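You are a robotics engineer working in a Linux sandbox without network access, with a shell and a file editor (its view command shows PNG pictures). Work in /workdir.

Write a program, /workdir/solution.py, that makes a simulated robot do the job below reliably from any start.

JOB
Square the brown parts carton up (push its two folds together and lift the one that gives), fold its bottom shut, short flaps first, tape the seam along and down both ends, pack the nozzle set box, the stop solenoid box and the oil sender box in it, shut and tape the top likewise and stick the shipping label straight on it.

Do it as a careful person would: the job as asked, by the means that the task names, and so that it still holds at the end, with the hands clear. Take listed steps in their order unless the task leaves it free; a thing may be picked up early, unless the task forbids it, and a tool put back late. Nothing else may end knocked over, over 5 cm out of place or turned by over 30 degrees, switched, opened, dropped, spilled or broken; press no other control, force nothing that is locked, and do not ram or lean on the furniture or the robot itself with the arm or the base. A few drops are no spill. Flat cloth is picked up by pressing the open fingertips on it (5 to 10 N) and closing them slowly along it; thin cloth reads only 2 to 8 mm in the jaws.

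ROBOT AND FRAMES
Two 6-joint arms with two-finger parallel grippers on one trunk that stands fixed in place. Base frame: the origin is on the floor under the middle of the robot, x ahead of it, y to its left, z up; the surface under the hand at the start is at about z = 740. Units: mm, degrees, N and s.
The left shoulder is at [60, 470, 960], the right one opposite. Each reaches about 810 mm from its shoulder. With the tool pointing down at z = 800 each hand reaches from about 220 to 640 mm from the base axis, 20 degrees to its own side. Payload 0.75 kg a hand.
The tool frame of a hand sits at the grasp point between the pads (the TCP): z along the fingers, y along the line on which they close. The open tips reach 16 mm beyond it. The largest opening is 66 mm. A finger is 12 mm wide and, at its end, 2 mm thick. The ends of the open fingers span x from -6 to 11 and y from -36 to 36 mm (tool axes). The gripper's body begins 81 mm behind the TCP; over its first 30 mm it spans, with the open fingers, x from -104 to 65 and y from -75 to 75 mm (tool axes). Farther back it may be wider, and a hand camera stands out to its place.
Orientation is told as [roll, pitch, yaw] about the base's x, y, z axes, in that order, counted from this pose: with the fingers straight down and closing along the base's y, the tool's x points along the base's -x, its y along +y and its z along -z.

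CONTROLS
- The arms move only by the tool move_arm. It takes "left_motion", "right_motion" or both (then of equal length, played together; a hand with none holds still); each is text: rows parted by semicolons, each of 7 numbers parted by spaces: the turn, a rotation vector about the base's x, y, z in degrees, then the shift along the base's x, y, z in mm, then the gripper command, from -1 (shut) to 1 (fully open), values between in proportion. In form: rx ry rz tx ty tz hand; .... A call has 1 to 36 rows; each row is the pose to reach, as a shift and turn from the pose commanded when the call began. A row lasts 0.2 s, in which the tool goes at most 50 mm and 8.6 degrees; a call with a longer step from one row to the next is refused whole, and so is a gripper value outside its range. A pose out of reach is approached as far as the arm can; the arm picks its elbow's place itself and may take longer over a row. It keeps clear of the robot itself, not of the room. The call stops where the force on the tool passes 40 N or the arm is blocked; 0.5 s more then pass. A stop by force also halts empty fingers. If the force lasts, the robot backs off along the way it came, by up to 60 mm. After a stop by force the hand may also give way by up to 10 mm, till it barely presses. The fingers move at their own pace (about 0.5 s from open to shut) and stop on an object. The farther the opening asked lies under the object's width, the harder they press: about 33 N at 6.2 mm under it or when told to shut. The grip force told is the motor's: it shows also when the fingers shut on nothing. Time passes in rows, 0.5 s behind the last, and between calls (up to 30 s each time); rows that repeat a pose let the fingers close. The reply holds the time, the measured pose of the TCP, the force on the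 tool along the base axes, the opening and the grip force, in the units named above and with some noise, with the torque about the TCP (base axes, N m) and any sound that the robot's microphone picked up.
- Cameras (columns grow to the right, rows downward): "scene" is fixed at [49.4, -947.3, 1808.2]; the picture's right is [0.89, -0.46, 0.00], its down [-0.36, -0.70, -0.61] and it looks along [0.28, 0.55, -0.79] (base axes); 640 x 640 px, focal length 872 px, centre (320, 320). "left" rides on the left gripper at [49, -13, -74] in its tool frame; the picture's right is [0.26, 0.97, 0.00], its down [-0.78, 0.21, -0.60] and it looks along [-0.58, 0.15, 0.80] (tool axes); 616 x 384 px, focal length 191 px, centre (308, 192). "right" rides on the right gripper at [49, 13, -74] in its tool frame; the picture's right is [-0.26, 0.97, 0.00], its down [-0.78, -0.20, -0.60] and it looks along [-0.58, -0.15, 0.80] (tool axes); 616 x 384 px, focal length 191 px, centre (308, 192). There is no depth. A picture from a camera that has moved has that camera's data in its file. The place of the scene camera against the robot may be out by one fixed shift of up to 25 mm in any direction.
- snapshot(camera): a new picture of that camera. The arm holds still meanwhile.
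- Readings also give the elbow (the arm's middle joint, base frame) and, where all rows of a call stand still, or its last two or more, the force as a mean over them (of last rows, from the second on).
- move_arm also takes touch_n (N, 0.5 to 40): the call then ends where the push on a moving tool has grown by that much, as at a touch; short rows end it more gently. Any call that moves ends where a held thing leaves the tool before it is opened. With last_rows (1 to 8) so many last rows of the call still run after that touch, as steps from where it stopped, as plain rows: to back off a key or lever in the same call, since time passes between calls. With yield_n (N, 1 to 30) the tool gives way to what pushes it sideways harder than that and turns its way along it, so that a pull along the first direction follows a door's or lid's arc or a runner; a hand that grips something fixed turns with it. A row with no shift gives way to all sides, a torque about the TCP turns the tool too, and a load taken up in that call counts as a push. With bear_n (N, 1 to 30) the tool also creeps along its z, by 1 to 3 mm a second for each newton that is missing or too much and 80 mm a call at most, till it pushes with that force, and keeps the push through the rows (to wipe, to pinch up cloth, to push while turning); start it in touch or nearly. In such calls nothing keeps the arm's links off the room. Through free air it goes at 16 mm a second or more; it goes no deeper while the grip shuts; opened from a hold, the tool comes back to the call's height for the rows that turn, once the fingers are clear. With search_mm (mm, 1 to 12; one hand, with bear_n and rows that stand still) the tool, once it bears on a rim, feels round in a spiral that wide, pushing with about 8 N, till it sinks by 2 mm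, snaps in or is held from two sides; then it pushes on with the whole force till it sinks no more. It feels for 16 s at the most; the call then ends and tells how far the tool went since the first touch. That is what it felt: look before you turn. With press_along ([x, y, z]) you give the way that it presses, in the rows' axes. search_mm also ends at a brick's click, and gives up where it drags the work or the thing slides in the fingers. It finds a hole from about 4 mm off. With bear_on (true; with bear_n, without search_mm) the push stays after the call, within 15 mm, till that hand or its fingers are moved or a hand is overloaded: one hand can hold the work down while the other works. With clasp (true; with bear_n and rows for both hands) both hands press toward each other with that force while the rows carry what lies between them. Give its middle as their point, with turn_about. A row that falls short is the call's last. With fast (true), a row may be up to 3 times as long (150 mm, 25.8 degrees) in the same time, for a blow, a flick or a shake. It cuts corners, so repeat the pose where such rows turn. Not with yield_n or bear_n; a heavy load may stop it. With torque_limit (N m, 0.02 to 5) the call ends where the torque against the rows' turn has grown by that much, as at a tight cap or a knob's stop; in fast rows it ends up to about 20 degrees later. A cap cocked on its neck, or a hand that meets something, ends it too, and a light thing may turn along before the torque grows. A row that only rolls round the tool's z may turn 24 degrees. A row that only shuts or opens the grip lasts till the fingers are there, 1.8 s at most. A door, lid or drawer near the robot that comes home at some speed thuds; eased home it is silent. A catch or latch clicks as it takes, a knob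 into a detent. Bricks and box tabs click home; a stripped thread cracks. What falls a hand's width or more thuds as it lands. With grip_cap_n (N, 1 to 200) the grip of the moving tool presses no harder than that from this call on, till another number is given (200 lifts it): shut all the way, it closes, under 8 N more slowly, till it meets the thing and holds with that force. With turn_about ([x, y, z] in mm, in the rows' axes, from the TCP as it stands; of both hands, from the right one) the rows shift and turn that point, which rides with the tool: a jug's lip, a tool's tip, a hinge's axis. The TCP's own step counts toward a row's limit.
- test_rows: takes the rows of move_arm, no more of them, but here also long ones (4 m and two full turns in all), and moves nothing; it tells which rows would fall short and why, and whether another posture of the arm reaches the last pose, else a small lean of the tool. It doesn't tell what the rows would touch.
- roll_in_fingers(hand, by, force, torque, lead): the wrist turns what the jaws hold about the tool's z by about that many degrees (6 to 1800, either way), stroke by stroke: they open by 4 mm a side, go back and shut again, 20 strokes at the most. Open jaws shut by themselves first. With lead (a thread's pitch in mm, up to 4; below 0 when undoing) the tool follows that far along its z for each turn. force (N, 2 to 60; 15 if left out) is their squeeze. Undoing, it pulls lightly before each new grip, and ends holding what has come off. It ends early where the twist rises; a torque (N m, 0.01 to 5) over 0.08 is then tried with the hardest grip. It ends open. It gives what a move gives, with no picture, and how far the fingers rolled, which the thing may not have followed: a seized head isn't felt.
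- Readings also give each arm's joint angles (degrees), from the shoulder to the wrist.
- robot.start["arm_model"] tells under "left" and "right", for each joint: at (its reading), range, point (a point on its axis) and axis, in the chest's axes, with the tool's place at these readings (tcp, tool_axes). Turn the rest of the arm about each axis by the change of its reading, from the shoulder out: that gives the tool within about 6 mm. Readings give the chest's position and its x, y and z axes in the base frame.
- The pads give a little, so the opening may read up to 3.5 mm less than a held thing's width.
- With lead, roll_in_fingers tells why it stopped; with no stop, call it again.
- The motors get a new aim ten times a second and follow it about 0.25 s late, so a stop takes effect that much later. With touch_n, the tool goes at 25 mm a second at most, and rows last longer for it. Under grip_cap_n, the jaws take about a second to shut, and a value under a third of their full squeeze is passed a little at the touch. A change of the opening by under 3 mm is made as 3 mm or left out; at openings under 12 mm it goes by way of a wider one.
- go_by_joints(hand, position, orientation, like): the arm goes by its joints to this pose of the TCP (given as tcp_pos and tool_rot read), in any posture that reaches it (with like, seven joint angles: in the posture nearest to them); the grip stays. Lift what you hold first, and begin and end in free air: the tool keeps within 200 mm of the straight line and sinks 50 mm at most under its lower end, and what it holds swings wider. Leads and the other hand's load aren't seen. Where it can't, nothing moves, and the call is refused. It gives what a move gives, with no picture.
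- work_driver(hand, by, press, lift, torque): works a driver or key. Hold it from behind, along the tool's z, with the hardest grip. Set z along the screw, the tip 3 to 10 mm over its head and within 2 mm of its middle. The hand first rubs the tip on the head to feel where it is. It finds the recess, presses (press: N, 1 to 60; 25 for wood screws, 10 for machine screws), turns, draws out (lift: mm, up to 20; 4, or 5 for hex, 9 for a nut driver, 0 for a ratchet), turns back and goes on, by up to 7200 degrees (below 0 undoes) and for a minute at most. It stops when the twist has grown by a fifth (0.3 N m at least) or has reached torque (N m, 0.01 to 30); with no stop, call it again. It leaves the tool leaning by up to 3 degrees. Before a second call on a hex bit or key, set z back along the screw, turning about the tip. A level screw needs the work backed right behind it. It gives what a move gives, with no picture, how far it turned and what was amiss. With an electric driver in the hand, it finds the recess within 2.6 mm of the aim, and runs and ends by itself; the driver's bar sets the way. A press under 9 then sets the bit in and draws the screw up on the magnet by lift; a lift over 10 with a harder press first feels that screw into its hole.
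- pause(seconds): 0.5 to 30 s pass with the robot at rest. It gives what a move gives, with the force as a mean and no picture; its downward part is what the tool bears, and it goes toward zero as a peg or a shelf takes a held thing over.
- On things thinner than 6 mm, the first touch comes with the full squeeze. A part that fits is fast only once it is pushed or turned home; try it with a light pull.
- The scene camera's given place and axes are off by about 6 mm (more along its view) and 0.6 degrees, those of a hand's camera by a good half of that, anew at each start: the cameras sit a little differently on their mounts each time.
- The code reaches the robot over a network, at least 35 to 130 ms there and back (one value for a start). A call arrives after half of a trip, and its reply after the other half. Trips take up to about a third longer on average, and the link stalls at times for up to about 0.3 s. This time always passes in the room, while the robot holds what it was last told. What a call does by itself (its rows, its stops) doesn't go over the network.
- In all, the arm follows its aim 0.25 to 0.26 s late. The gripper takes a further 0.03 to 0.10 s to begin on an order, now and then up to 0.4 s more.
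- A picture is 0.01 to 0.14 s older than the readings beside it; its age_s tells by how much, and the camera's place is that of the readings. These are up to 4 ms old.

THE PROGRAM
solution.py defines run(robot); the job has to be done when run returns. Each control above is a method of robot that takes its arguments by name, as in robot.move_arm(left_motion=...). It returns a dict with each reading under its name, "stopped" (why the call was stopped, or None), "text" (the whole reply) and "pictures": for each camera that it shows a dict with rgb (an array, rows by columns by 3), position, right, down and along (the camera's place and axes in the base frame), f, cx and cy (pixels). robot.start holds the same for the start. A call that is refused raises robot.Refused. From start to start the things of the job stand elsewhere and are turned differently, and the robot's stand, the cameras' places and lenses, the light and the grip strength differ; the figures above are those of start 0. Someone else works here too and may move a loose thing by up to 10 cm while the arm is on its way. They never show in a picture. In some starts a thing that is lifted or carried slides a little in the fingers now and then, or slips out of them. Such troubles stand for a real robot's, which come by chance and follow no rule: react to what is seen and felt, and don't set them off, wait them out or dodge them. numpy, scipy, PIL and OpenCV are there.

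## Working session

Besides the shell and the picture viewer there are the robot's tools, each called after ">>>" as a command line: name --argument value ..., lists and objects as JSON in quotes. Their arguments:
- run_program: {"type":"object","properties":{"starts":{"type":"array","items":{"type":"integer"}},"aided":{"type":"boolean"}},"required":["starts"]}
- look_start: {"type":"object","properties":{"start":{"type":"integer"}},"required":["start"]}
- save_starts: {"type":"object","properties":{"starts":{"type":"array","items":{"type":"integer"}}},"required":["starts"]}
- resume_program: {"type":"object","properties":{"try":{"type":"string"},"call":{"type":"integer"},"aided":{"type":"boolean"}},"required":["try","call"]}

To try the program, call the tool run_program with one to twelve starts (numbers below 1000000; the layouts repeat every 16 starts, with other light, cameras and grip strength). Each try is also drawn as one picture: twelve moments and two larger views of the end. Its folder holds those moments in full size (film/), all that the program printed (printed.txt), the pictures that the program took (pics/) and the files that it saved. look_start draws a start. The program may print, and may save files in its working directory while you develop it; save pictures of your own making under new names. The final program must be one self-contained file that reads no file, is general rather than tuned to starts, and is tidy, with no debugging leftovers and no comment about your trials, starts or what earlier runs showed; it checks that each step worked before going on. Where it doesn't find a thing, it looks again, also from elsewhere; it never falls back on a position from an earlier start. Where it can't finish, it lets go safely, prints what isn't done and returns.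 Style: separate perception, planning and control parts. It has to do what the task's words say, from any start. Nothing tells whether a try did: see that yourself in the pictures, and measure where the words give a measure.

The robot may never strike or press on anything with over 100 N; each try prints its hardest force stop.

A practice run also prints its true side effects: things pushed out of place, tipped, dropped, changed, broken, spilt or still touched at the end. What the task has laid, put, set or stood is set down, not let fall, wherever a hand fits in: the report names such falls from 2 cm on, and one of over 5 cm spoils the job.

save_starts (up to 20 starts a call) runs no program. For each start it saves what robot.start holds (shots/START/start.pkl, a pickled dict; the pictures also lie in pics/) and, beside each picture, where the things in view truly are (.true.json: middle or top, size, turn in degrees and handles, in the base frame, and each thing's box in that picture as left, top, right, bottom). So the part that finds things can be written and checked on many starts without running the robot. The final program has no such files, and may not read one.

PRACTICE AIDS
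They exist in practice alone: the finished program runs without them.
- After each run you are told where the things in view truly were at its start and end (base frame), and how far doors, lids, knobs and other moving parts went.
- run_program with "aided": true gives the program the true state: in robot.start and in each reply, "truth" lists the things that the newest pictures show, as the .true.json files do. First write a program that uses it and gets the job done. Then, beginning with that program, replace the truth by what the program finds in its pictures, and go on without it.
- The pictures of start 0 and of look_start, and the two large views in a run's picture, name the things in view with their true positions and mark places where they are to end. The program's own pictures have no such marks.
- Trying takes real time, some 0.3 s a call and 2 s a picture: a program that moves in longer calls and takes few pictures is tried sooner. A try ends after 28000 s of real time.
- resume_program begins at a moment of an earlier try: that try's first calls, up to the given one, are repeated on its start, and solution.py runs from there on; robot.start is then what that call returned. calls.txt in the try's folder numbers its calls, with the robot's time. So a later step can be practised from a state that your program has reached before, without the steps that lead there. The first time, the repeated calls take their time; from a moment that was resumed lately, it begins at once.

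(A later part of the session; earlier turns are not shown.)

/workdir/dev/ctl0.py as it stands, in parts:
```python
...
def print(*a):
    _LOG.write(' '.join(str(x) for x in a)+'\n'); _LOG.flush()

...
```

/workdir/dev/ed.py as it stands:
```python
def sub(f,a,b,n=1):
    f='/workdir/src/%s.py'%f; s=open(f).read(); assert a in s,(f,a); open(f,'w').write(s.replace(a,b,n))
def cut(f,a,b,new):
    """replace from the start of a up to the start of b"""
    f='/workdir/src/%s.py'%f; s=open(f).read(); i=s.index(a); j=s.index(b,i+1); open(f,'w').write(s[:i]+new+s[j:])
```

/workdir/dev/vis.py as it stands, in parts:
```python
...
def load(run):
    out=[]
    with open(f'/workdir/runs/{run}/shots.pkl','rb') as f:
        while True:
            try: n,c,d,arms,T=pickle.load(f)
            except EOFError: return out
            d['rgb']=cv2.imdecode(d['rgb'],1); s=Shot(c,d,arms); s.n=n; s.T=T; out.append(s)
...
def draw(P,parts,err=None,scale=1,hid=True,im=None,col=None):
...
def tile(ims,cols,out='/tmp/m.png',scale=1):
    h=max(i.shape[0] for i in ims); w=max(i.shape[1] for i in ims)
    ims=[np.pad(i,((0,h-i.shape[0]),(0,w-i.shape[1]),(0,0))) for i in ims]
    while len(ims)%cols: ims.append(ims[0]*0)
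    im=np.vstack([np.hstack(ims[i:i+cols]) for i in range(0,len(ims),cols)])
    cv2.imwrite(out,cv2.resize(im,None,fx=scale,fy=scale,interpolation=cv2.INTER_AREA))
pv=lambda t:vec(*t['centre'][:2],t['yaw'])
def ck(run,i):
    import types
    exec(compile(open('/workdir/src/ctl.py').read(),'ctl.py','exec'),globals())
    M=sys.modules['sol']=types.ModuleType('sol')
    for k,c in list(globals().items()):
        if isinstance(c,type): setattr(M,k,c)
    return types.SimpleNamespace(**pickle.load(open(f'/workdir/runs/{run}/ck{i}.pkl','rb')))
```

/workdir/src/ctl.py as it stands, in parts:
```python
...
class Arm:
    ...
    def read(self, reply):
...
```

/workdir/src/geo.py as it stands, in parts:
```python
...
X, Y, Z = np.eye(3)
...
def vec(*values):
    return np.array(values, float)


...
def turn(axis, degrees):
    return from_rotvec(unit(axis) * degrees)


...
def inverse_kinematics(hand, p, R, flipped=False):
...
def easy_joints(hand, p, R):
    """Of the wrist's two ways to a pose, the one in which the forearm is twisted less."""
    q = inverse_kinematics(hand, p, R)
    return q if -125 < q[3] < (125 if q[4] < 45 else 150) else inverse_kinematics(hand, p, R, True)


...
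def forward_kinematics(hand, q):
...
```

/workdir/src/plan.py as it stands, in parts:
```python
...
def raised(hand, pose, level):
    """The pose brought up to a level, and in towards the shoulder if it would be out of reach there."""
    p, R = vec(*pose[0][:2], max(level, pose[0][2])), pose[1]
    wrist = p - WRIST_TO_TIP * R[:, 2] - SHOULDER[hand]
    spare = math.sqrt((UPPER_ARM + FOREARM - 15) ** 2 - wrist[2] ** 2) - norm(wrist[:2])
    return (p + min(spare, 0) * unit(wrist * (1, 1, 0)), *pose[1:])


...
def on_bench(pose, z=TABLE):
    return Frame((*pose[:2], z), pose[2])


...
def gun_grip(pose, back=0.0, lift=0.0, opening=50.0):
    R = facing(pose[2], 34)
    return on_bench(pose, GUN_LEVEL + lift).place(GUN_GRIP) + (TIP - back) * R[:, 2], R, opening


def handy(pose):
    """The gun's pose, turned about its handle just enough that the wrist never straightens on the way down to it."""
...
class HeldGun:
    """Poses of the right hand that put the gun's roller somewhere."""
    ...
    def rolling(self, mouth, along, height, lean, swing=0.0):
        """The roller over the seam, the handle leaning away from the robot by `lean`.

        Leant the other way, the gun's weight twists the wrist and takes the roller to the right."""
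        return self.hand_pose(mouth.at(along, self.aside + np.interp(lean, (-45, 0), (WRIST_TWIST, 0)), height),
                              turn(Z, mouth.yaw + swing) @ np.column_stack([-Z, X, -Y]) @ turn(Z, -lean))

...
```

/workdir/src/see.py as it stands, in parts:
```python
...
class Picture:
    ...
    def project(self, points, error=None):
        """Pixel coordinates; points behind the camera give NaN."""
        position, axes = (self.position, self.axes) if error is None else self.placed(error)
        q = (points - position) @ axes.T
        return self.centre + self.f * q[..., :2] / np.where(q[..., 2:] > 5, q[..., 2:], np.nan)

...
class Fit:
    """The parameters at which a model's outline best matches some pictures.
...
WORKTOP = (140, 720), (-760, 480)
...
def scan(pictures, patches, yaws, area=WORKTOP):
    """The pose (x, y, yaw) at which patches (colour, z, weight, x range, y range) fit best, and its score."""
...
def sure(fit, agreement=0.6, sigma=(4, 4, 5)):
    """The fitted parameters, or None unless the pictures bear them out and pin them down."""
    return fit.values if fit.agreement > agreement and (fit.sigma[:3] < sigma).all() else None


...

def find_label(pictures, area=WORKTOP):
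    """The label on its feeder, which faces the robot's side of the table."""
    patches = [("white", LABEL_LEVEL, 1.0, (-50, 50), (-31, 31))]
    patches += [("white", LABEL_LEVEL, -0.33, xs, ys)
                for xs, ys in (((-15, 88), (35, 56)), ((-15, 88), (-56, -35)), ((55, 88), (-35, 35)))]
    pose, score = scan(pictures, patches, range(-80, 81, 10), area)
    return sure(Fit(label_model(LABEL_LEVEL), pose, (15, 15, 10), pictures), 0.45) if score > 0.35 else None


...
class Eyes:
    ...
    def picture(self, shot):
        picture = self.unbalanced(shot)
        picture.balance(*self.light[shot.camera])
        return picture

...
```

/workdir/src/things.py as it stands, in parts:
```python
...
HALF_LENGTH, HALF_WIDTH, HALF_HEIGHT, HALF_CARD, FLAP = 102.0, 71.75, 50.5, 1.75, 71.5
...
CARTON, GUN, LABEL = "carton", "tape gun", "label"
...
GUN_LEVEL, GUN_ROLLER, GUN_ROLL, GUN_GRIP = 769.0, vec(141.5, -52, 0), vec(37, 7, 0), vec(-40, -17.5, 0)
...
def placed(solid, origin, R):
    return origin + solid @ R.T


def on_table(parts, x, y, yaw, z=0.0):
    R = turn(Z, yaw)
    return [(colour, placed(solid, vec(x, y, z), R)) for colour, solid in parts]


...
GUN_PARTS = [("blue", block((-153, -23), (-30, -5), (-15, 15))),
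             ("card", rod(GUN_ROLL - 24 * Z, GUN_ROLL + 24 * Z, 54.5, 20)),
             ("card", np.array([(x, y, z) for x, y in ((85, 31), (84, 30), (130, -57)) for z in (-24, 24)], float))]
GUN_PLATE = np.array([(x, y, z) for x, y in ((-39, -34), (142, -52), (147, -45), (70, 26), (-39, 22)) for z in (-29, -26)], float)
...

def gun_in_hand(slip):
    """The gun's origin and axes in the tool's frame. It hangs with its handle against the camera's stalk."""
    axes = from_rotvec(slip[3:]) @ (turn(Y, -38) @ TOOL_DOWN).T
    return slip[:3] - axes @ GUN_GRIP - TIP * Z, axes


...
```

View /tmp/m.png

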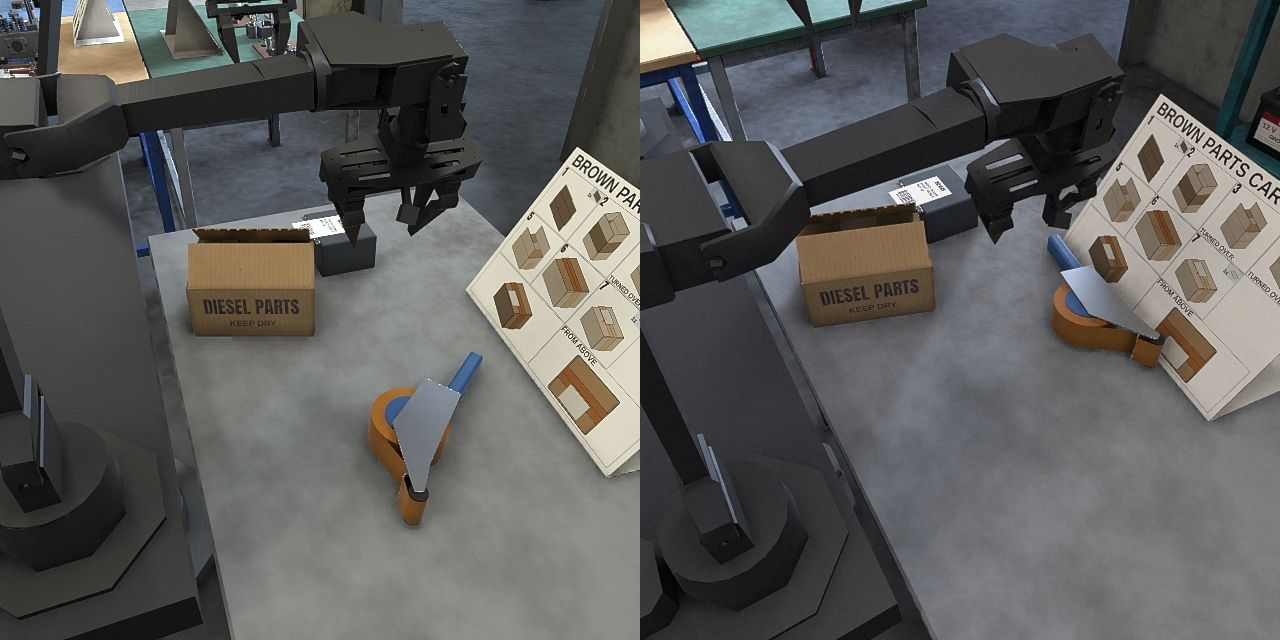

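```bash
cd /workdir; sed -n 33,46p runs/111_start31/log.txt | cut -c1-170; sed -n '/^21[0-9] /p;/^22[0-4] /p' runs/111_start31/calls.txt | tr '\n' ';'; echo; sed -n 46,60p runs/122_start47/log.txt | cut -c1-170;  sed -n '/^26[5-9] /p;/^27[0-9] /p;/^280 /p' runs/122_start47/calls.txt | tr '\n' ';'; echo; grep -l "left the tool" runs/1[0-3]*/log.txt | wc -l; grep -H -B1 "MISHAP.*hold" runs/*/log.txt | grep MISHAP | awk -F'<' '{split($1,a,":"); print a[1], $2}' | sed 's/runs.//;s/.log.txt//;s/:[0-9]*//g' | awk '{print $1,$2}' | grep -i "gun\|roll" | sort -n | uniq | tail -40 | tr '\n' ';'
```

```text
#198 press l lag14 depth14 F16
  SND#200 ['heard: rip, rip']
  SND#201 ['heard: rip, rip, rip']
  SND#202 ['heard: rip']
#205 press l lag14 depth14 F18
  SND#209 ['heard: rip, rip, rip, rip, rip']
  SND#210 ['heard: rip']
  SND#211 ['heard: rip, rip, snap']
  STOP#221 stopped in row 8 (right hand): the held thing left the tool; the comma []
  SND#221 ['heard: thud']
  MISHAP#224 the right hand doesn't hold what it should < lay_gun:1880 check_grip:1688
  MISHAP#224 the right hand doesn't hold what it should < put_gun_down:2199 check_grip:1688
#233 sees_standing 361,-88,-22,104,85,88,105 true 364,-86,-23 b90 f91 l98 r97 w89
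#238 is_taped True 
210 385.0 s move_arm;211 392.9 s move_arm;212 395.0 s move_arm;213 396.5 s move_arm;214 397.8 s move_arm;215 401.9 s move_arm;216 403.1 s move_arm;217 406.4 s move_arm;218 408.2 s move_arm;219 410.8 s move_arm;220 412.4 s move_arm;221 414.6 s move_arm;222 417.9 s move_arm;223 419.5 s move_arm;224 421.4 s move_arm;
#231 locate tape 392,-688,7 err 2,-5,1
#235 glance tape right 393,-686,6 err 3,-3,-0
#250 find_held_gun 4,2,3,1,3,0 
#254 press l lag14 depth14 F15
  SND#256 ['heard: rip, rip']
  SND#257 ['heard: rip, rip, rip']
  SND#258 ['heard: rip']
#261 press l lag14 depth14 F14
  SND#265 ['heard: rip, rip, rip, rip, rip']
  SND#266 ['heard: rip']
  SND#267 ['heard: rip, rip, snap']
  STOP#277 stopped in row 10 (right hand): the held thing left the tool; the comm []
  SND#277 ['heard: thud']
  MISHAP#280 the right hand doesn't hold what it should < lay_gun:1885 check_grip:1695
  MISHAP#280 the right hand doesn't hold what it should < put_gun_down:2205 check_grip:1695
265 403.4 s move_arm;266 408.7 s move_arm;267 416.5 s move_arm;268 418.2 s move_arm;269 419.8 s move_arm;270 420.7 s move_arm;271 424.6 s move_arm;272 425.4 s move_arm;273 428.3 s move_arm;274 430.1 s move_arm;275 432.4 s move_arm;276 433.7 s move_arm;277 436.3 s move_arm;278 439.1 s move_arm;279 440.4 s move_arm;280 442.7 s move_arm;
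16
100_start13 lay_gun;100_start2 lay_gun;100_start2 put_gun_down;100_start3 grab_gun;100_start3 lay_gun;111_start31 lay_gun;111_start31 put_gun_down;122_start45 lay_gun;122_start45 take_gun;122_start47 lay_gun;122_start47 put_gun_down;129_start30 lay_gun;129_start30 take_gun;
```

```bash
cd /workdir; for r in 100_start13 100_start2 100_start3 122_start45; do echo $r; grep -B4 "MISHAP.*\(lay_gun\|grab_gun\)" runs/$r/log.txt | grep -v "rip" | cut -c1-140 | head -9; done; echo; for r in $(ls -d runs/{100,111,122}_*); do echo -n "$(basename $r): "; grep -c "left the tool" $r/log.txt | tr '\n' ' '; grep -A1 "left the tool" $r/log.txt | grep -c thud | tr '\n' ' '; grep -c "MISHAP.*hold" $r/log.txt | tr '\n' ';'; done
```

```text
100_start13
#30 take_box oil l/0/0/0/0 w39
#37 glance oil left 552,271,0 err -5,14,0
#42 glance tape right 434,-330,350 err 3,11,0
  SND#49 ['heard: thud']
100_start2
#155 press r lag14 depth23 F11
100_start3
#126 press r lag17 depth25 F11
#131 press l lag10 depth10 F15
  MISHAP#135 a hand has run into something < tape_near_half:2128 roll:2101
  SND#142 ['heard: thud']
--
  STOP#207 None ['right hand out of reach, approached as far as the arm can: row 1 (row 1: joint 2 at its end (1 is at the shoulder); short 
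  IKWARN#207 right [ 18.  71.  18.  34.  78. -79.] 1
  STOP#208 None ['right hand out of reach, approached as far as the arm can: row 1 (row 1: joint 2 at its end (1 is at the shoulder); short 
  IKWARN#208 right [ 18.  66.  24.  35.  77. -80.] 4
122_start45
#381 locate tape 487,-543,-1 err 6,10,1
#385 glance tape right 487,-544,-1 err 6,9,1
  STOP#391 stopped in row 10 (right hand): the held thing left the tool; the comm []

100_start13: 0 0 2;100_start2: 0 0 2;100_start3: 0 0 3;111_start19: 0 0 0;111_start20: 1 0 1;111_start23: 2 0 0;111_start24: 1 0 0;111_start25: 0 0 0;111_start26: 0 0 0;111_start27: 2 0 0;111_start28: 1 0 1;111_start30: 0 0 1;111_start31: 5 1 2;122_start35: 3 0 1;122_start37: 0 0 0;122_start41: 1 0 0;122_start42: 0 0 0;122_start45: 1 0 2;122_start47: 4 1 6;
```

```bash
cd /workdir; grep -B3 -A3 "MISHAP.*\(lay_gun\|put_gun\)" runs/100_start2/log.txt | cut -c1-150; echo; grep -A6 "SND#49" runs/100_start13/log.txt | cut -c1-150; echo; grep -A7 "STOP#391" runs/122_start45/log.txt | cut -c1-150; echo; grep -H "MISHAP.*hold" runs/{111,122}_*/log.txt | cut -c6-130; python3 - <<'EOF'
exec(open('/workdir/dev/vis.py').read())
w=ck('122_start47',5); mo=on_bench(w.standing,w.top); gun=HeldGun(vec(4,2,3,1,3,0))
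a=gun.rolling(mo,-20,80,0); a=(a[0]-130*mo.y,a[1])
b=raised('right',gun_grip(handy(w.poses[GUN]),lift=130),w.top+FLAP+45)
qa=inverse_kinematics('right',*a[:2]); qb=easy_joints('right',*b[:2]); print(qa,qb)
for k in np.linspace(0,1,12):
    p,R=forward_kinematics('right',qa+(qb-qa)*k); G=R@gun.axes; g=-Z@G
    com=vec(25,0,-5)-GUN_GRIP; pin=G.T@R[:,1]
    print(p.round(),'roller',(p+R@gun.roller).round(),'gravity in gun',(g*100).round(),'pivot torque',round(np.cross(com,g)@pin))
EOF
```

```text
  SND#151 ['heard: rip']
#155 press r lag14 depth23 F11
  SND#156 ['heard: rip, snap']
  MISHAP#165 the right hand doesn't hold what it should < lay_gun:1823 check_grip:1641
  MISHAP#165 the right hand doesn't hold what it should < put_gun_down:2139 check_grip:1641
#174 sees_standing 365,-68,-22,120,83,103,60 true 362,-73,-23 b91 f91 l97 r98
  SND#188 ['heard: thud']
UNFINISHED the tape gun is nowhere to be seen

  SND#49 ['heard: thud']
  MISHAP#51 the right hand doesn't hold what it should < lay_gun:1823 check_grip:1641
  MISHAP#51 the right hand doesn't hold what it should < lay_gun:1820 check_grip:1641
UNFINISHED the tape gun is nowhere to be seen

  STOP#391 stopped in row 10 (right hand): the held thing left the tool; the comm []
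  MISHAP#391 the right hand doesn't hold what it should < take_gun:2151 check_grip:1695
  MISHAP#391 the right hand doesn't hold what it should < lay_gun:1882 check_grip:1695
#400 sees_standing 394,-75,-18,84,83,132,121 true 392,-84,-19 b91 f91 l99 r99 w90
#411 is_taped False 
#416 locate tape 417,-600,13 err 6,8,3
#420 glance tape right 417,-600,11 err 6,8,1
#437 find_held_gun -2,3,3,0,2,0 

111_start20/log.txt:  MISHAP#310 the left hand doesn't hold what it should < take_box:1826 check_grip:1688
111_start28/log.txt:  MISHAP#64 the right hand doesn't hold what it should < take_box:1826 check_grip:1688
111_start30/log.txt:  MISHAP#30 the left hand doesn't hold what it should < take_box:1826 check_grip:1688
111_start31/log.txt:  MISHAP#224 the right hand doesn't hold what it should < lay_gun:1880 check_grip:1688
111_start31/log.txt:  MISHAP#224 the right hand doesn't hold what it should < put_gun_down:2199 check_grip:1688
122_start35/log.txt:  MISHAP#290 the left hand doesn't hold what it should < take_box:1831 check_grip:1695
122_start45/log.txt:  MISHAP#391 the right hand doesn't hold what it should < take_gun:2151 check_grip:1695
122_start45/log.txt:  MISHAP#391 the right hand doesn't hold what it should < lay_gun:1882 check_grip:1695
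122_start47/log.txt:  MISHAP#49 the left hand doesn't hold what it should < move_box:1858 check_grip:1695
122_start47/log.txt:  MISHAP#49 the left hand doesn't hold what it should < return_box:1845 check_grip:1695
122_start47/log.txt:  MISHAP#106 the left hand doesn't hold what it should < move_box:1858 check_grip:1695
122_start47/log.txt:  MISHAP#106 the left hand doesn't hold what it should < return_box:1845 check_grip:1695
122_start47/log.txt:  MISHAP#280 the right hand doesn't hold what it should < lay_gun:1885 check_grip:1695
122_start47/log.txt:  MISHAP#280 the right hand doesn't hold what it should < put_gun_down:2205 check_grip:1695
[ 31.6 -24.3 105.1  29.1  58.8 139.6] [-53.8  -8.1 108.8  32.4  64.6 -70.4]
[ 322. -203. 1164.] roller [ 290. -197.  994.] gravity in gun [100.   0.   0.] pivot torque -5
[ 358. -239. 1152.] roller [ 357. -256.  979.] gravity in gun [ 98. -21.  -6.] pivot torque -2
[ 389. -279. 1139.] roller [ 418. -320.  973.] gravity in gun [ 91. -40. -15.] pivot torque 5
[ 413. -324. 1127.] roller [ 470. -384.  975.] gravity in gun [ 80. -53. -27.] pivot torque 13
[ 431. -371. 1114.] roller [ 513. -447.  982.] gravity in gun [ 68. -61. -40.] pivot torque 22
[ 443. -421. 1102.] roller [ 546. -506.  992.] gravity in gun [ 55. -64. -54.] pivot torque 32
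[ 447. -472. 1090.] roller [ 569. -560. 1003.] gravity in gun [ 42. -61. -67.] pivot torque 41
[ 444. -523. 1078.] roller [ 582. -607. 1014.] gravity in gun [ 31. -54. -79.] pivot torque 49
[ 434. -573. 1066.] roller [ 584. -646. 1021.] gravity in gun [ 22. -42. -88.] pivot torque 56
[ 417. -622. 1054.] roller [ 578. -679. 1025.] gravity in gun [ 16. -29. -95.] pivot torque 61
[ 394. -667. 1042.] roller [ 562. -705. 1024.] gravity in gun [ 12. -14. -98.] pivot torque 63
[ 364. -709. 1031.] roller [ 536. -725. 1018.] gravity in gun [ 12.   1. -99.] pivot torque 64
```

```bash
cd /workdir; sed -n 1,127p src/see.py; sed -n 173,277p src/see.py
```

```text
# ======================================================================================
# Perception: pictures
# ======================================================================================

# Ranges of hue (degrees) and saturation in white-balanced log-chroma, and of brightness against the table.
COLOURS = {"card": ((-74, -46), (0.2, 1.3), (0.16, 9)), "tape": ((-71, -54), (0.55, 2), (0.16, 9)),
           "orange": ((-51, -15), (0.36, 3), (0.16, 9)), "yellow": ((-108, -73), (0.3, 4), (0.16, 9)),
           "green": ((-170, -125), (0.3, 3), (0.16, 9)), "blue": ((118, 155), (0.25, 0.9), (0.2, 9)),
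           "white": ((-181, 181), (-1, 0.2), (0.9, 9)), "dark": ((-181, 181), (-1, 0.5), (0, 0.58))}
LABELLED = ("orange", "yellow", "green")
CELL = 4.0


def chroma(rgb):
    return np.log((rgb[..., [0, 2]] + 4) / (rgb[..., [1]] + 4))


def pixel(values):
    return np.round(values * 16).astype(np.int32)


def outline(points):
    """Indices of the convex hull's corners, in the order that puts the outside to the edge's right."""
    return cv2.convexHull(points.astype(np.float32), clockwise=False, returnPoints=False)[:, 0]


def level_grid(xs, ys, z):
    return np.stack(np.meshgrid(np.arange(*xs, CELL), np.arange(*ys, CELL), [z]), -1)[:, :, 0]


def blobs(mask, least=12):
    """The outer contours of a mask's patches, small gaps bridged, largest first."""
    closed = cv2.morphologyEx(mask.astype(np.uint8), cv2.MORPH_CLOSE, np.ones((5, 5), np.uint8))
    contours = cv2.findContours(closed, cv2.RETR_EXTERNAL, cv2.CHAIN_APPROX_NONE)[0]
    return sorted((c for c in contours if cv2.contourArea(c) >= least), key=cv2.contourArea, reverse=True)


class Picture:
    """A picture with its camera. `doubt` bounds the error of the camera's pose: a turn about `pivot`, a shift."""

    def __init__(self, data, position, axes, pivot, doubt):
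        self.rgb = cv2.GaussianBlur(np.asarray(data["rgb"], np.float32), (0, 0), 0.6)
        self.size = self.rgb.shape[:2]
        self.f, self.centre = data["f"], vec(data["cx"], data["cy"]) - 0.5
        self.position, self.axes, self.pivot, self.doubt = position, axes, pivot, np.repeat(doubt, 3)
        self.hidden = np.zeros(self.size, np.uint8)
        self.masks = {}

    def placed(self, error):
        """The camera's position and axes after a turn (degrees) about the pivot and a shift."""
        R = from_rotvec(error[:3])
        return self.pivot + R @ (self.position - self.pivot) + error[3:], self.axes @ R.T

    def correct(self, error):
        self.position, self.axes = self.placed(error)

    def relative_to(self, p, R):
        """From now on, points are given in the frame of a hand at this pose."""
        self.position, self.pivot, self.axes = (self.position - p) @ R, (self.pivot - p) @ R, self.axes @ R
        return self

    def project(self, points, error=None):
        """Pixel coordinates; points behind the camera give NaN."""
        position, axes = (self.position, self.axes) if error is None else self.placed(error)
        q = (points - position) @ axes.T
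        return self.centre + self.f * q[..., :2] / np.where(q[..., 2:] > 5, q[..., 2:], np.nan)

    def sample(self, layer, pixels, outside=0):
        flat = np.nan_to_num(pixels, nan=-99).clip(-99, 9999).astype(np.float32).reshape(-1, pixels.shape[-2], 2)
        values = cv2.remap(layer, flat, None, cv2.INTER_LINEAR, borderValue=(outside,) * 3)
        return values.reshape(pixels.shape[:-1] + layer.shape[2:])

    def shows(self, points):
        return self.sample(self.hidden, self.project(points), 1) == 0

    def silhouette(self, solids):
        mask = np.zeros(self.size, np.uint8)
        for solid in solids:
            corners = self.project(solid)
            corners = corners[~np.isnan(corners[:, 0])].clip(-4000, 4000)
            if len(corners) > 2:
                cv2.fillConvexPoly(mask, pixel(corners[outline(corners)]), 1, shift=4)
        return mask

    def hide(self, solids, level):
        """Whatever lies under a level can't be seen through the parts of solids that stand above it."""
        self.hidden |= self.silhouette(solid.clip((-np.inf, -np.inf, level)) for solid in solids if solid[:, 2].max() > level)
        return self

    def table_colour(self):
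        """The chroma and brightness of the grey table."""
        grid = level_grid((255, 650), (-600, 300), TABLE)
        colours = self.sample(self.rgb, self.project(grid))[self.shows(grid)]
        colours = colours[colours[:, 1] > 60]
        tints, grey = chroma(colours), np.zeros(2)
        for radius in (0.25, 0.15, 0.08, 0.05):
            near = np.linalg.norm(tints - grey, axis=1) < radius
            if near.sum() < 30:
                return None
            grey = np.median(tints[near], axis=0)
        return grey, float(np.median(colours[near, 1]))

    def balance(self, grey, brightness):
        tint = (chroma(self.rgb) - grey).astype(np.float32)
        self.saturation = np.hypot(tint[..., 0], tint[..., 1])
        self.hue = np.degrees(np.arctan2(tint[..., 1], tint[..., 0]))
        self.value = self.rgb.max(axis=2) / brightness

    def mask(self, colour):
        if colour not in self.masks:
            found = 1 - self.hidden
            for layer, (low, high) in zip((self.hue, self.saturation, self.value), COLOURS[colour]):
                found &= (layer > low) & (layer < high)
            if colour in LABELLED:
                for blob in blobs(found):
                    cv2.fillConvexPoly(found, cv2.convexHull(blob), 1)
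            strength = np.clip((self.value - 0.9) / 0.45, 0, 1) if colour == "white" else 1
            self.masks[colour] = (found * strength).astype(np.float32)
        return self.masks[colour]


# ======================================================================================
# Perception: fitting a model's outline to pictures
# ======================================================================================

class Fit:
    """The parameters at which a model's outline best matches some pictures.

    `model(parameters)` gives a list of (colour, convex solid); a colour of None only hides. The
    cameras' poses are corrected along with the parameters, within their doubt and the covariance `shared`.
    """

    def __init__(self, model, guess, spread, pictures, reaches=(14, 10, 6, 4, 3, 3), shared=0.0):
        self.model, self.pictures, n = model, pictures, len(guess)
        self.prior = np.concatenate([guess, np.zeros(6 * len(pictures))])
        covariance = np.diag(np.concatenate([spread, *(picture.doubt for picture in pictures)]) ** 2.0)
        covariance[n:, n:] += shared
        self.stiffness = np.linalg.inv(covariance)
        self.state = self.prior.copy()
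        for reach in reaches:
            self.step(n, reach)
        self.values, self.errors = self.state[:n], self.state[n:].reshape(-1, 6)
        self.sigma = np.sqrt(np.diag(self.covariance))[:n]

    def step(self, n, reach):
        def vertices(values):
            return np.vstack([solid for _, solid in self.model(values)])

        values = self.state[:n]
        parts, here = self.model(values), vertices(values)
        nudged = [vertices(values + 0.1 * change) for change in np.eye(n)]
        jacobians, offsets, self.seen, self.matched = [np.zeros((0, len(self.state)))], [[]], [], []
        for k, picture in enumerate(self.pictures):
            own = slice(n + 6 * k, n + 6 * k + 6)
            error = self.state[own]
            a, b, blend, points, normals, colours = outline_samples(picture, parts, error)
            found, seen = np.full(len(a), np.nan), np.zeros(len(a), bool)
            for colour in set(colours):
                these = colours == colour
                found[these], seen[these] = edge_offsets(picture, colour, points[these], normals[these], reach)
            self.seen.append(int(seen.sum()))
            self.matched.append(int((seen & (np.abs(found) < 2.5)).sum()))
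            J = np.zeros((len(a), len(self.state)))
            moved = [picture.project(other, error) for other in nudged]
            moved += [picture.project(here, error + 0.1 * change) for change in np.eye(6)]
            for column, pixels in zip([*range(n), *range(own.start, own.stop)], moved):
                J[:, column] = ((pixels[a] + blend * (pixels[b] - pixels[a]) - points) * normals).sum(axis=1) / 0.1
            usable = ~np.isnan(found + J.sum(axis=1))
            jacobians.append(J[usable])
            offsets.append(found[usable])
        J, offsets = np.vstack(jacobians), np.concatenate(offsets)
        change = np.zeros(len(self.state))
        for scale in (reach, reach / 2, reach / 4, reach / 4):
            weights = 0.25 / (1 + ((offsets - J @ change) / scale) ** 2)
            self.covariance = np.linalg.inv(J.T @ (J * weights[:, None]) + self.stiffness)
            change = self.covariance @ (J.T @ (weights * offsets) + self.stiffness @ (self.prior - self.state))
        self.state = self.state + change

    @property
    def agreement(self):
        """The share of the visible outline that the pictures bear out."""
        return sum(self.matched) / (sum(self.seen) + 5)


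# ======================================================================================
# Perception: finding things
# ======================================================================================

WORKTOP = (140, 720), (-760, 480)


def plan_view(pictures, colour, z, area):
    """For each cell of a level grid, the share of the pictures in which it has this colour."""
    grid = level_grid(*area, z)
    votes, views = np.zeros(grid.shape[:2], np.float32), np.zeros(grid.shape[:2], np.float32)
    for picture in pictures:
        votes += picture.sample(picture.mask(colour), picture.project(grid))
        views += picture.shows(grid)
    return votes / np.maximum(views, 1)


def scan(pictures, patches, yaws, area=WORKTOP):
    """The pose (x, y, yaw) at which patches (colour, z, weight, x range, y range) fit best, and its score."""
    views = {key: plan_view(pictures, *key, area) for key in {patch[:2] for patch in patches}}
    half = int(max(np.abs(patch[3:]).max() for patch in patches) * 1.42 / CELL) + 1
    best = -np.inf, None
    for yaw in yaws:
        score = 0
        for colour, z, weight, xs, ys in patches:
            corners = placed(block(xs, ys, (0,)), 0, turn(Z, yaw))[[0, 1, 3, 2], :2] / CELL + half
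            kernel = cv2.fillConvexPoly(np.zeros((2 * half + 1,) * 2, np.float32), pixel(corners), 1, shift=4)
            score = score + weight * cv2.filter2D(views[colour, z], -1, kernel / kernel.sum(),
                                                  borderType=cv2.BORDER_CONSTANT)
        row, column = np.unravel_index(np.argmax(score), score.shape)
        if score[row, column] > best[0]:
            best = float(score[row, column]), vec(area[0][0] + column * CELL, area[1][0] + row * CELL, yaw)
    return best[::-1]


def rectangle(colour, z, xs, ys, margin):
    """Patches that score 1 for a rectangle of a colour with none of it around."""
    wider = (xs[0] - margin, xs[1] + margin), (ys[0] - margin, ys[1] + margin)
    ratio = np.ptp(wider[0]) * np.ptp(wider[1]) / (np.ptp(xs) * np.ptp(ys))
    return [(colour, z, 1 + 0.5 / (ratio - 1), xs, ys), (colour, z, -0.5 * ratio / (ratio - 1), *wider)]


def around(point, reach):
    return (point[0] - reach, point[0] + reach), (point[1] - reach, point[1] + reach)
```

```bash
cd /workdir; python3 - <<'EOF'
exec(open('/workdir/dev/ed.py').read())
sub('things','''def gun_in_hand(slip):''','''def upturned_gun_model(v):
    """Fallen with its side plate on top, it rests on its roll and its handle."""
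    over = turn(Y, -4) @ turn(X, 180)
    return on_table([(colour, placed(solid, 0, over)) for colour, solid in GUN_PARTS + [(None, GUN_PLATE)]], *v, GUN_LEVEL - 2)


def gun_in_hand(slip):''')
sub('see','''def find_label(pictures''','''def find_upturned_gun(pictures, area=WORKTOP):
    patches = [("blue", GUN_LEVEL, 0.5, (-148, -50), (7, 28)), ("card", GUN_LEVEL, 0.5, (0, 80), (-58, -30))]
    pose, score = scan(pictures, patches, range(0, 360, 8), area)
    return sure(Fit(upturned_gun_model, pose, (30, 30, 15), pictures)) if score > 0.45 else None


def find_label(pictures''')
EOF
cat > /tmp/t.py <<'EOF'
exec(open('/workdir/dev/vis.py').read())
ims=[]
for run,k,n0 in (('111_start31',14,409),('122_start47',14,460),('122_start41',14,None)):
    S=load(run); w=ck(run,k); n0=n0 or w._N; sh=[s for s in S if s.n>n0]
    T=[s.T['blue tape gun'] for s in sh if 'blue tape gun' in s.T][0]; print(run,pv(T),len(sh))
    for lo,hi in ((0,3),(0,9),(9,23))[:1 if '41' in run else 3]:
        P=[w.eyes.picture(s) for s in sh[lo:hi]]; t=time.time()
        pa=[("blue", GUN_LEVEL, 0.5, (-148, -50), (7, 28)), ("card", GUN_LEVEL, 0.5, (0, 80), (-58, -30))]
        pose,score=scan(P,pa,range(0,360,8)); f=Fit(upturned_gun_model,pose,(30,30,15),P)
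        pa = [("blue", GUN_LEVEL, 0.4, (-148, -28), (-28, -7)), ("blue", GUN_LEVEL + 26, 0.3, (14, 60), (-16, 30)),("card", GUN_LEVEL + 12, 0.4, (-15, 89), (-45, 59))]
        p2,s2=scan(P,pa,range(0,360,8)); g=Fit(gun_model,p2,(30,30,15),P)
        print('  up',pose,'%.2f'%score,f.values,'%.2f'%f.agreement,sum(f.matched),f.sigma,'| down','%.2f'%s2,g.values,'%.2f'%g.agreement,sum(g.matched),'%.1fs'%(time.time()-t))
        if hi==9:
            for p,e in list(zip(P,f.errors))[:3]:
                im=draw(p,upturned_gun_model(f.values),e,2); c=(p.project(vec(*f.values[:2],769)[None])[0]*2).astype(int)
                ims.append(np.pad(im,((200,200),(200,200),(0,0)))[max(0,c[1]+20):c[1]+380,max(0,c[0]+20):c[0]+380])
tile([i for i in ims if i.size],3)
EOF
python3 /tmp/t.py
```

```text
111_start31 [ 525. -424. -142.] 51
  up [ 520. -444.  224.] 0.71 [ 522.7 -426.4  218.5] 0.57 81 [1.4 1.7 0.6] | down 0.52 [302.8 105.8 286. ] 0.25 15 0.7s
  up [ 528. -420.  216.] 0.69 [ 523.5 -426.4  217.9] 0.67 305 [0.8 0.9 0.4] | down 0.46 [301.8 106.2 286.2] 0.16 37 0.9s
  up [ 524. -420.  216.] 0.83 [ 523.7 -425.1  218.1] 0.73 435 [0.7 0.8 0.3] | down 0.48 [ 522.4 -421.4  202.6] 0.34 292 1.2s
122_start47 [ 650. -305. -102.] 51
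  up [ 652. -324.  264.] 0.70 [ 650.6 -310.7  257.2] 0.68 86 [1.7 1.7 0.6] | down 0.42 [ 609.8 -380.9  235.6] 0.18 30 0.7s
  up [ 656. -320.  264.] 0.71 [ 651.  -310.2  257.1] 0.73 274 [0.9 1.  0.3] | down 0.42 [209.6 362.8  86.2] 0.26 24 0.9s
  up [ 656. -308.  264.] 0.92 [ 651.5 -308.6  257.2] 0.81 467 [0.9 0.8 0.3] | down 0.57 [ 648.  -307.   242.4] 0.34 277 1.1s
122_start41 [ 482. -487.  -16.] 33
  up [ 480. -484.    8.] 0.76 [ 482.9 -486.5    3.6] 0.43 53 [2.3 2.7 1.3] | down 0.78 [ 482.9 -485.2  344.7] 0.83 119 0.6s
```

View /tmp/m.png

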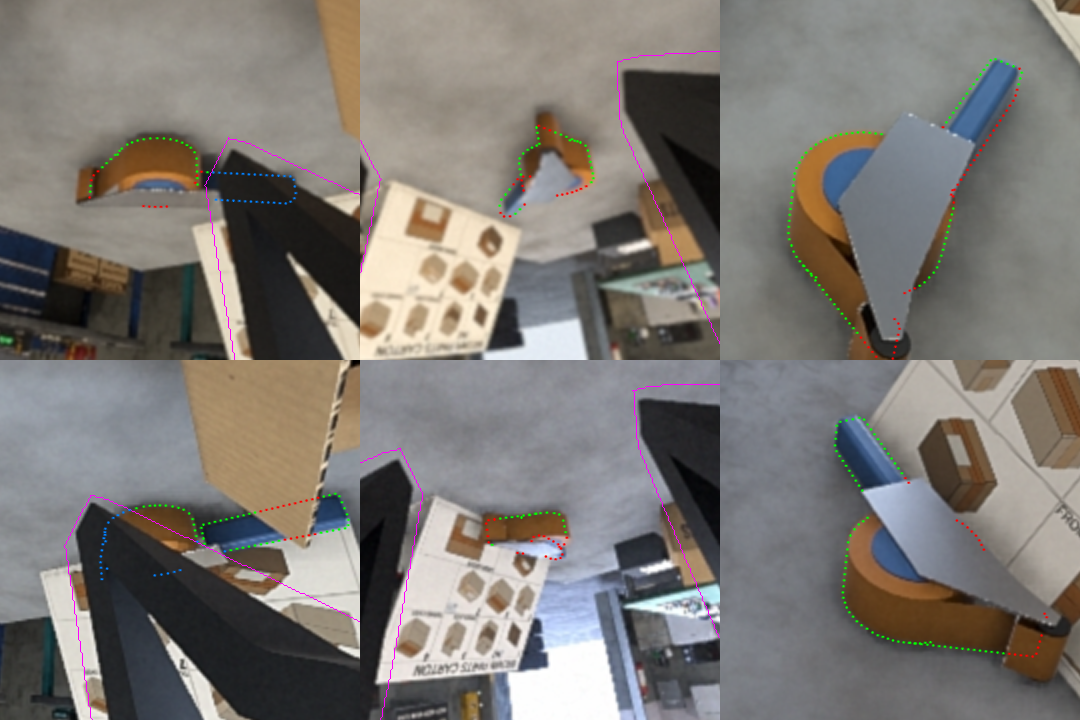

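```bash
cd /workdir; sed -n 96,155p src/geo.py; cat > /tmp/t.py <<'EOF'
exec(open('/workdir/dev/vis.py').read())
homes=[]
for f in sorted(glob.glob('shots/*/pics/*.true.json')):
    st=int(f.split('/')[1])
    T=json.load(open(f)); T=T if isinstance(T,list) else T.get('things',T)
    for t in T:
        if t['name']=='blue tape gun' and st%16 not in [h[0] for h in homes]: homes.append((st%16,pv(t)))
print(len(homes)); pickle.dump(homes,open('/tmp/homes.pkl','wb'))
print([(k,tuple(p.astype(int))) for k,p in sorted(homes,key=lambda h:h[0])])
EOF
python3 /tmp/t.py | sed 's/np.int64//g;s/[() ]\+/ /g'
```

```text
# Arm model (poses are those of the point between the fingertips)
# ======================================================================================

HANDS = ("left", "right")
SHOULDER = {"left": vec(60, 470, 960), "right": vec(60, -470, 960)}
MIRROR = {"left": -1, "right": 1}
UPPER_ARM, FOREARM, ELBOW_BEND = 305.9, 300.0, 11.31
TIP = 16.0
WRIST_TO_TIP = 199.8 + TIP
JOINT_RANGE = np.array([[-175, 175], [-104, 70], [2, 178], [-175, 175], [-105, 126], [-175, 175]], float)
FULL_OPENING = 66.0


def reach_left(hand, p, R):
    """How much farther the wrist could go from the shoulder."""
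    return UPPER_ARM + FOREARM - norm(p - WRIST_TO_TIP * R[:, 2] - SHOULDER[hand])


def inverse_kinematics(hand, p, R, flipped=False):
    def corner(a, b, opposite):
        return math.acos(max(-1.0, min(1.0, (a * a + b * b - opposite * opposite) / (2 * a * b))))

    w = p - WRIST_TO_TIP * R[:, 2] - SHOULDER[hand]
    q1 = math.atan2(w[1], w[0])
    bend = math.radians(ELBOW_BEND)
    q2 = math.atan2(math.hypot(w[0], w[1]), w[2]) - corner(UPPER_ARM, norm(w), FOREARM) - bend
    q3 = math.pi - corner(UPPER_ARM, FOREARM, norm(w)) + bend
    M = (turn(Z, math.degrees(q1)) @ turn(Y, math.degrees(q2 + q3))).T @ R
    s, m = -1 if flipped else 1, MIRROR[hand]
    q4 = math.atan2(s * M[1, 2], s * M[0, 2])
    q5 = s * math.acos(max(-1.0, min(1.0, M[2, 2])))
    q6 = math.atan2(s * M[2, 1], -s * M[2, 0])
    return np.degrees([m * q1, q2, q3, m * q4, q5, m * q6])


def easy_joints(hand, p, R):
    """Of the wrist's two ways to a pose, the one in which the forearm is twisted less."""
    q = inverse_kinematics(hand, p, R)
    return q if -125 < q[3] < (125 if q[4] < 45 else 150) else inverse_kinematics(hand, p, R, True)


def nearest_joints(hand, p, R, near):
    options = [near + wrap(inverse_kinematics(hand, p, R, flipped) - near) for flipped in (False, True)]
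    return min(options, key=lambda q: np.abs(q - near).sum())


def forward_kinematics(hand, q):
    m = MIRROR[hand]
    R = turn(Z, m * q[0]) @ turn(Y, q[1])
    elbow = SHOULDER[hand] + R @ vec(sin(ELBOW_BEND), 0, cos(ELBOW_BEND)) * UPPER_ARM
    R = R @ turn(Y, q[2])
    wrist = elbow + R[:, 2] * FOREARM
    R = R @ turn(Z, m * q[3]) @ turn(Y, q[4]) @ turn(Z, m * q[5])
    return wrist + R[:, 2] * WRIST_TO_TIP, R


def joint_give(q):
    """Per joint: how far it sags off its command, and how far friction lets it trail (degrees)."""
    lever = abs(UPPER_ARM * sin(q[1] + ELBOW_BEND) + FOREARM * sin(q[1] + q[2])) / 400
    return vec(0, 1.15 * lever, 0.4, 0, -0.13, 0), vec(0.22, 0.35 + 0.7 * lever, 0.55, 0.25, 0.3, 0.27)
6
[ 0, 451 , -584 , -2 , 4, 498 , -456 , -12 , 8, 458 , -514 , 10 , 9, 473 , -486 , -13 , 10, 429 , -536 , -2 , 14, 469 , -552 , 17 ]
```

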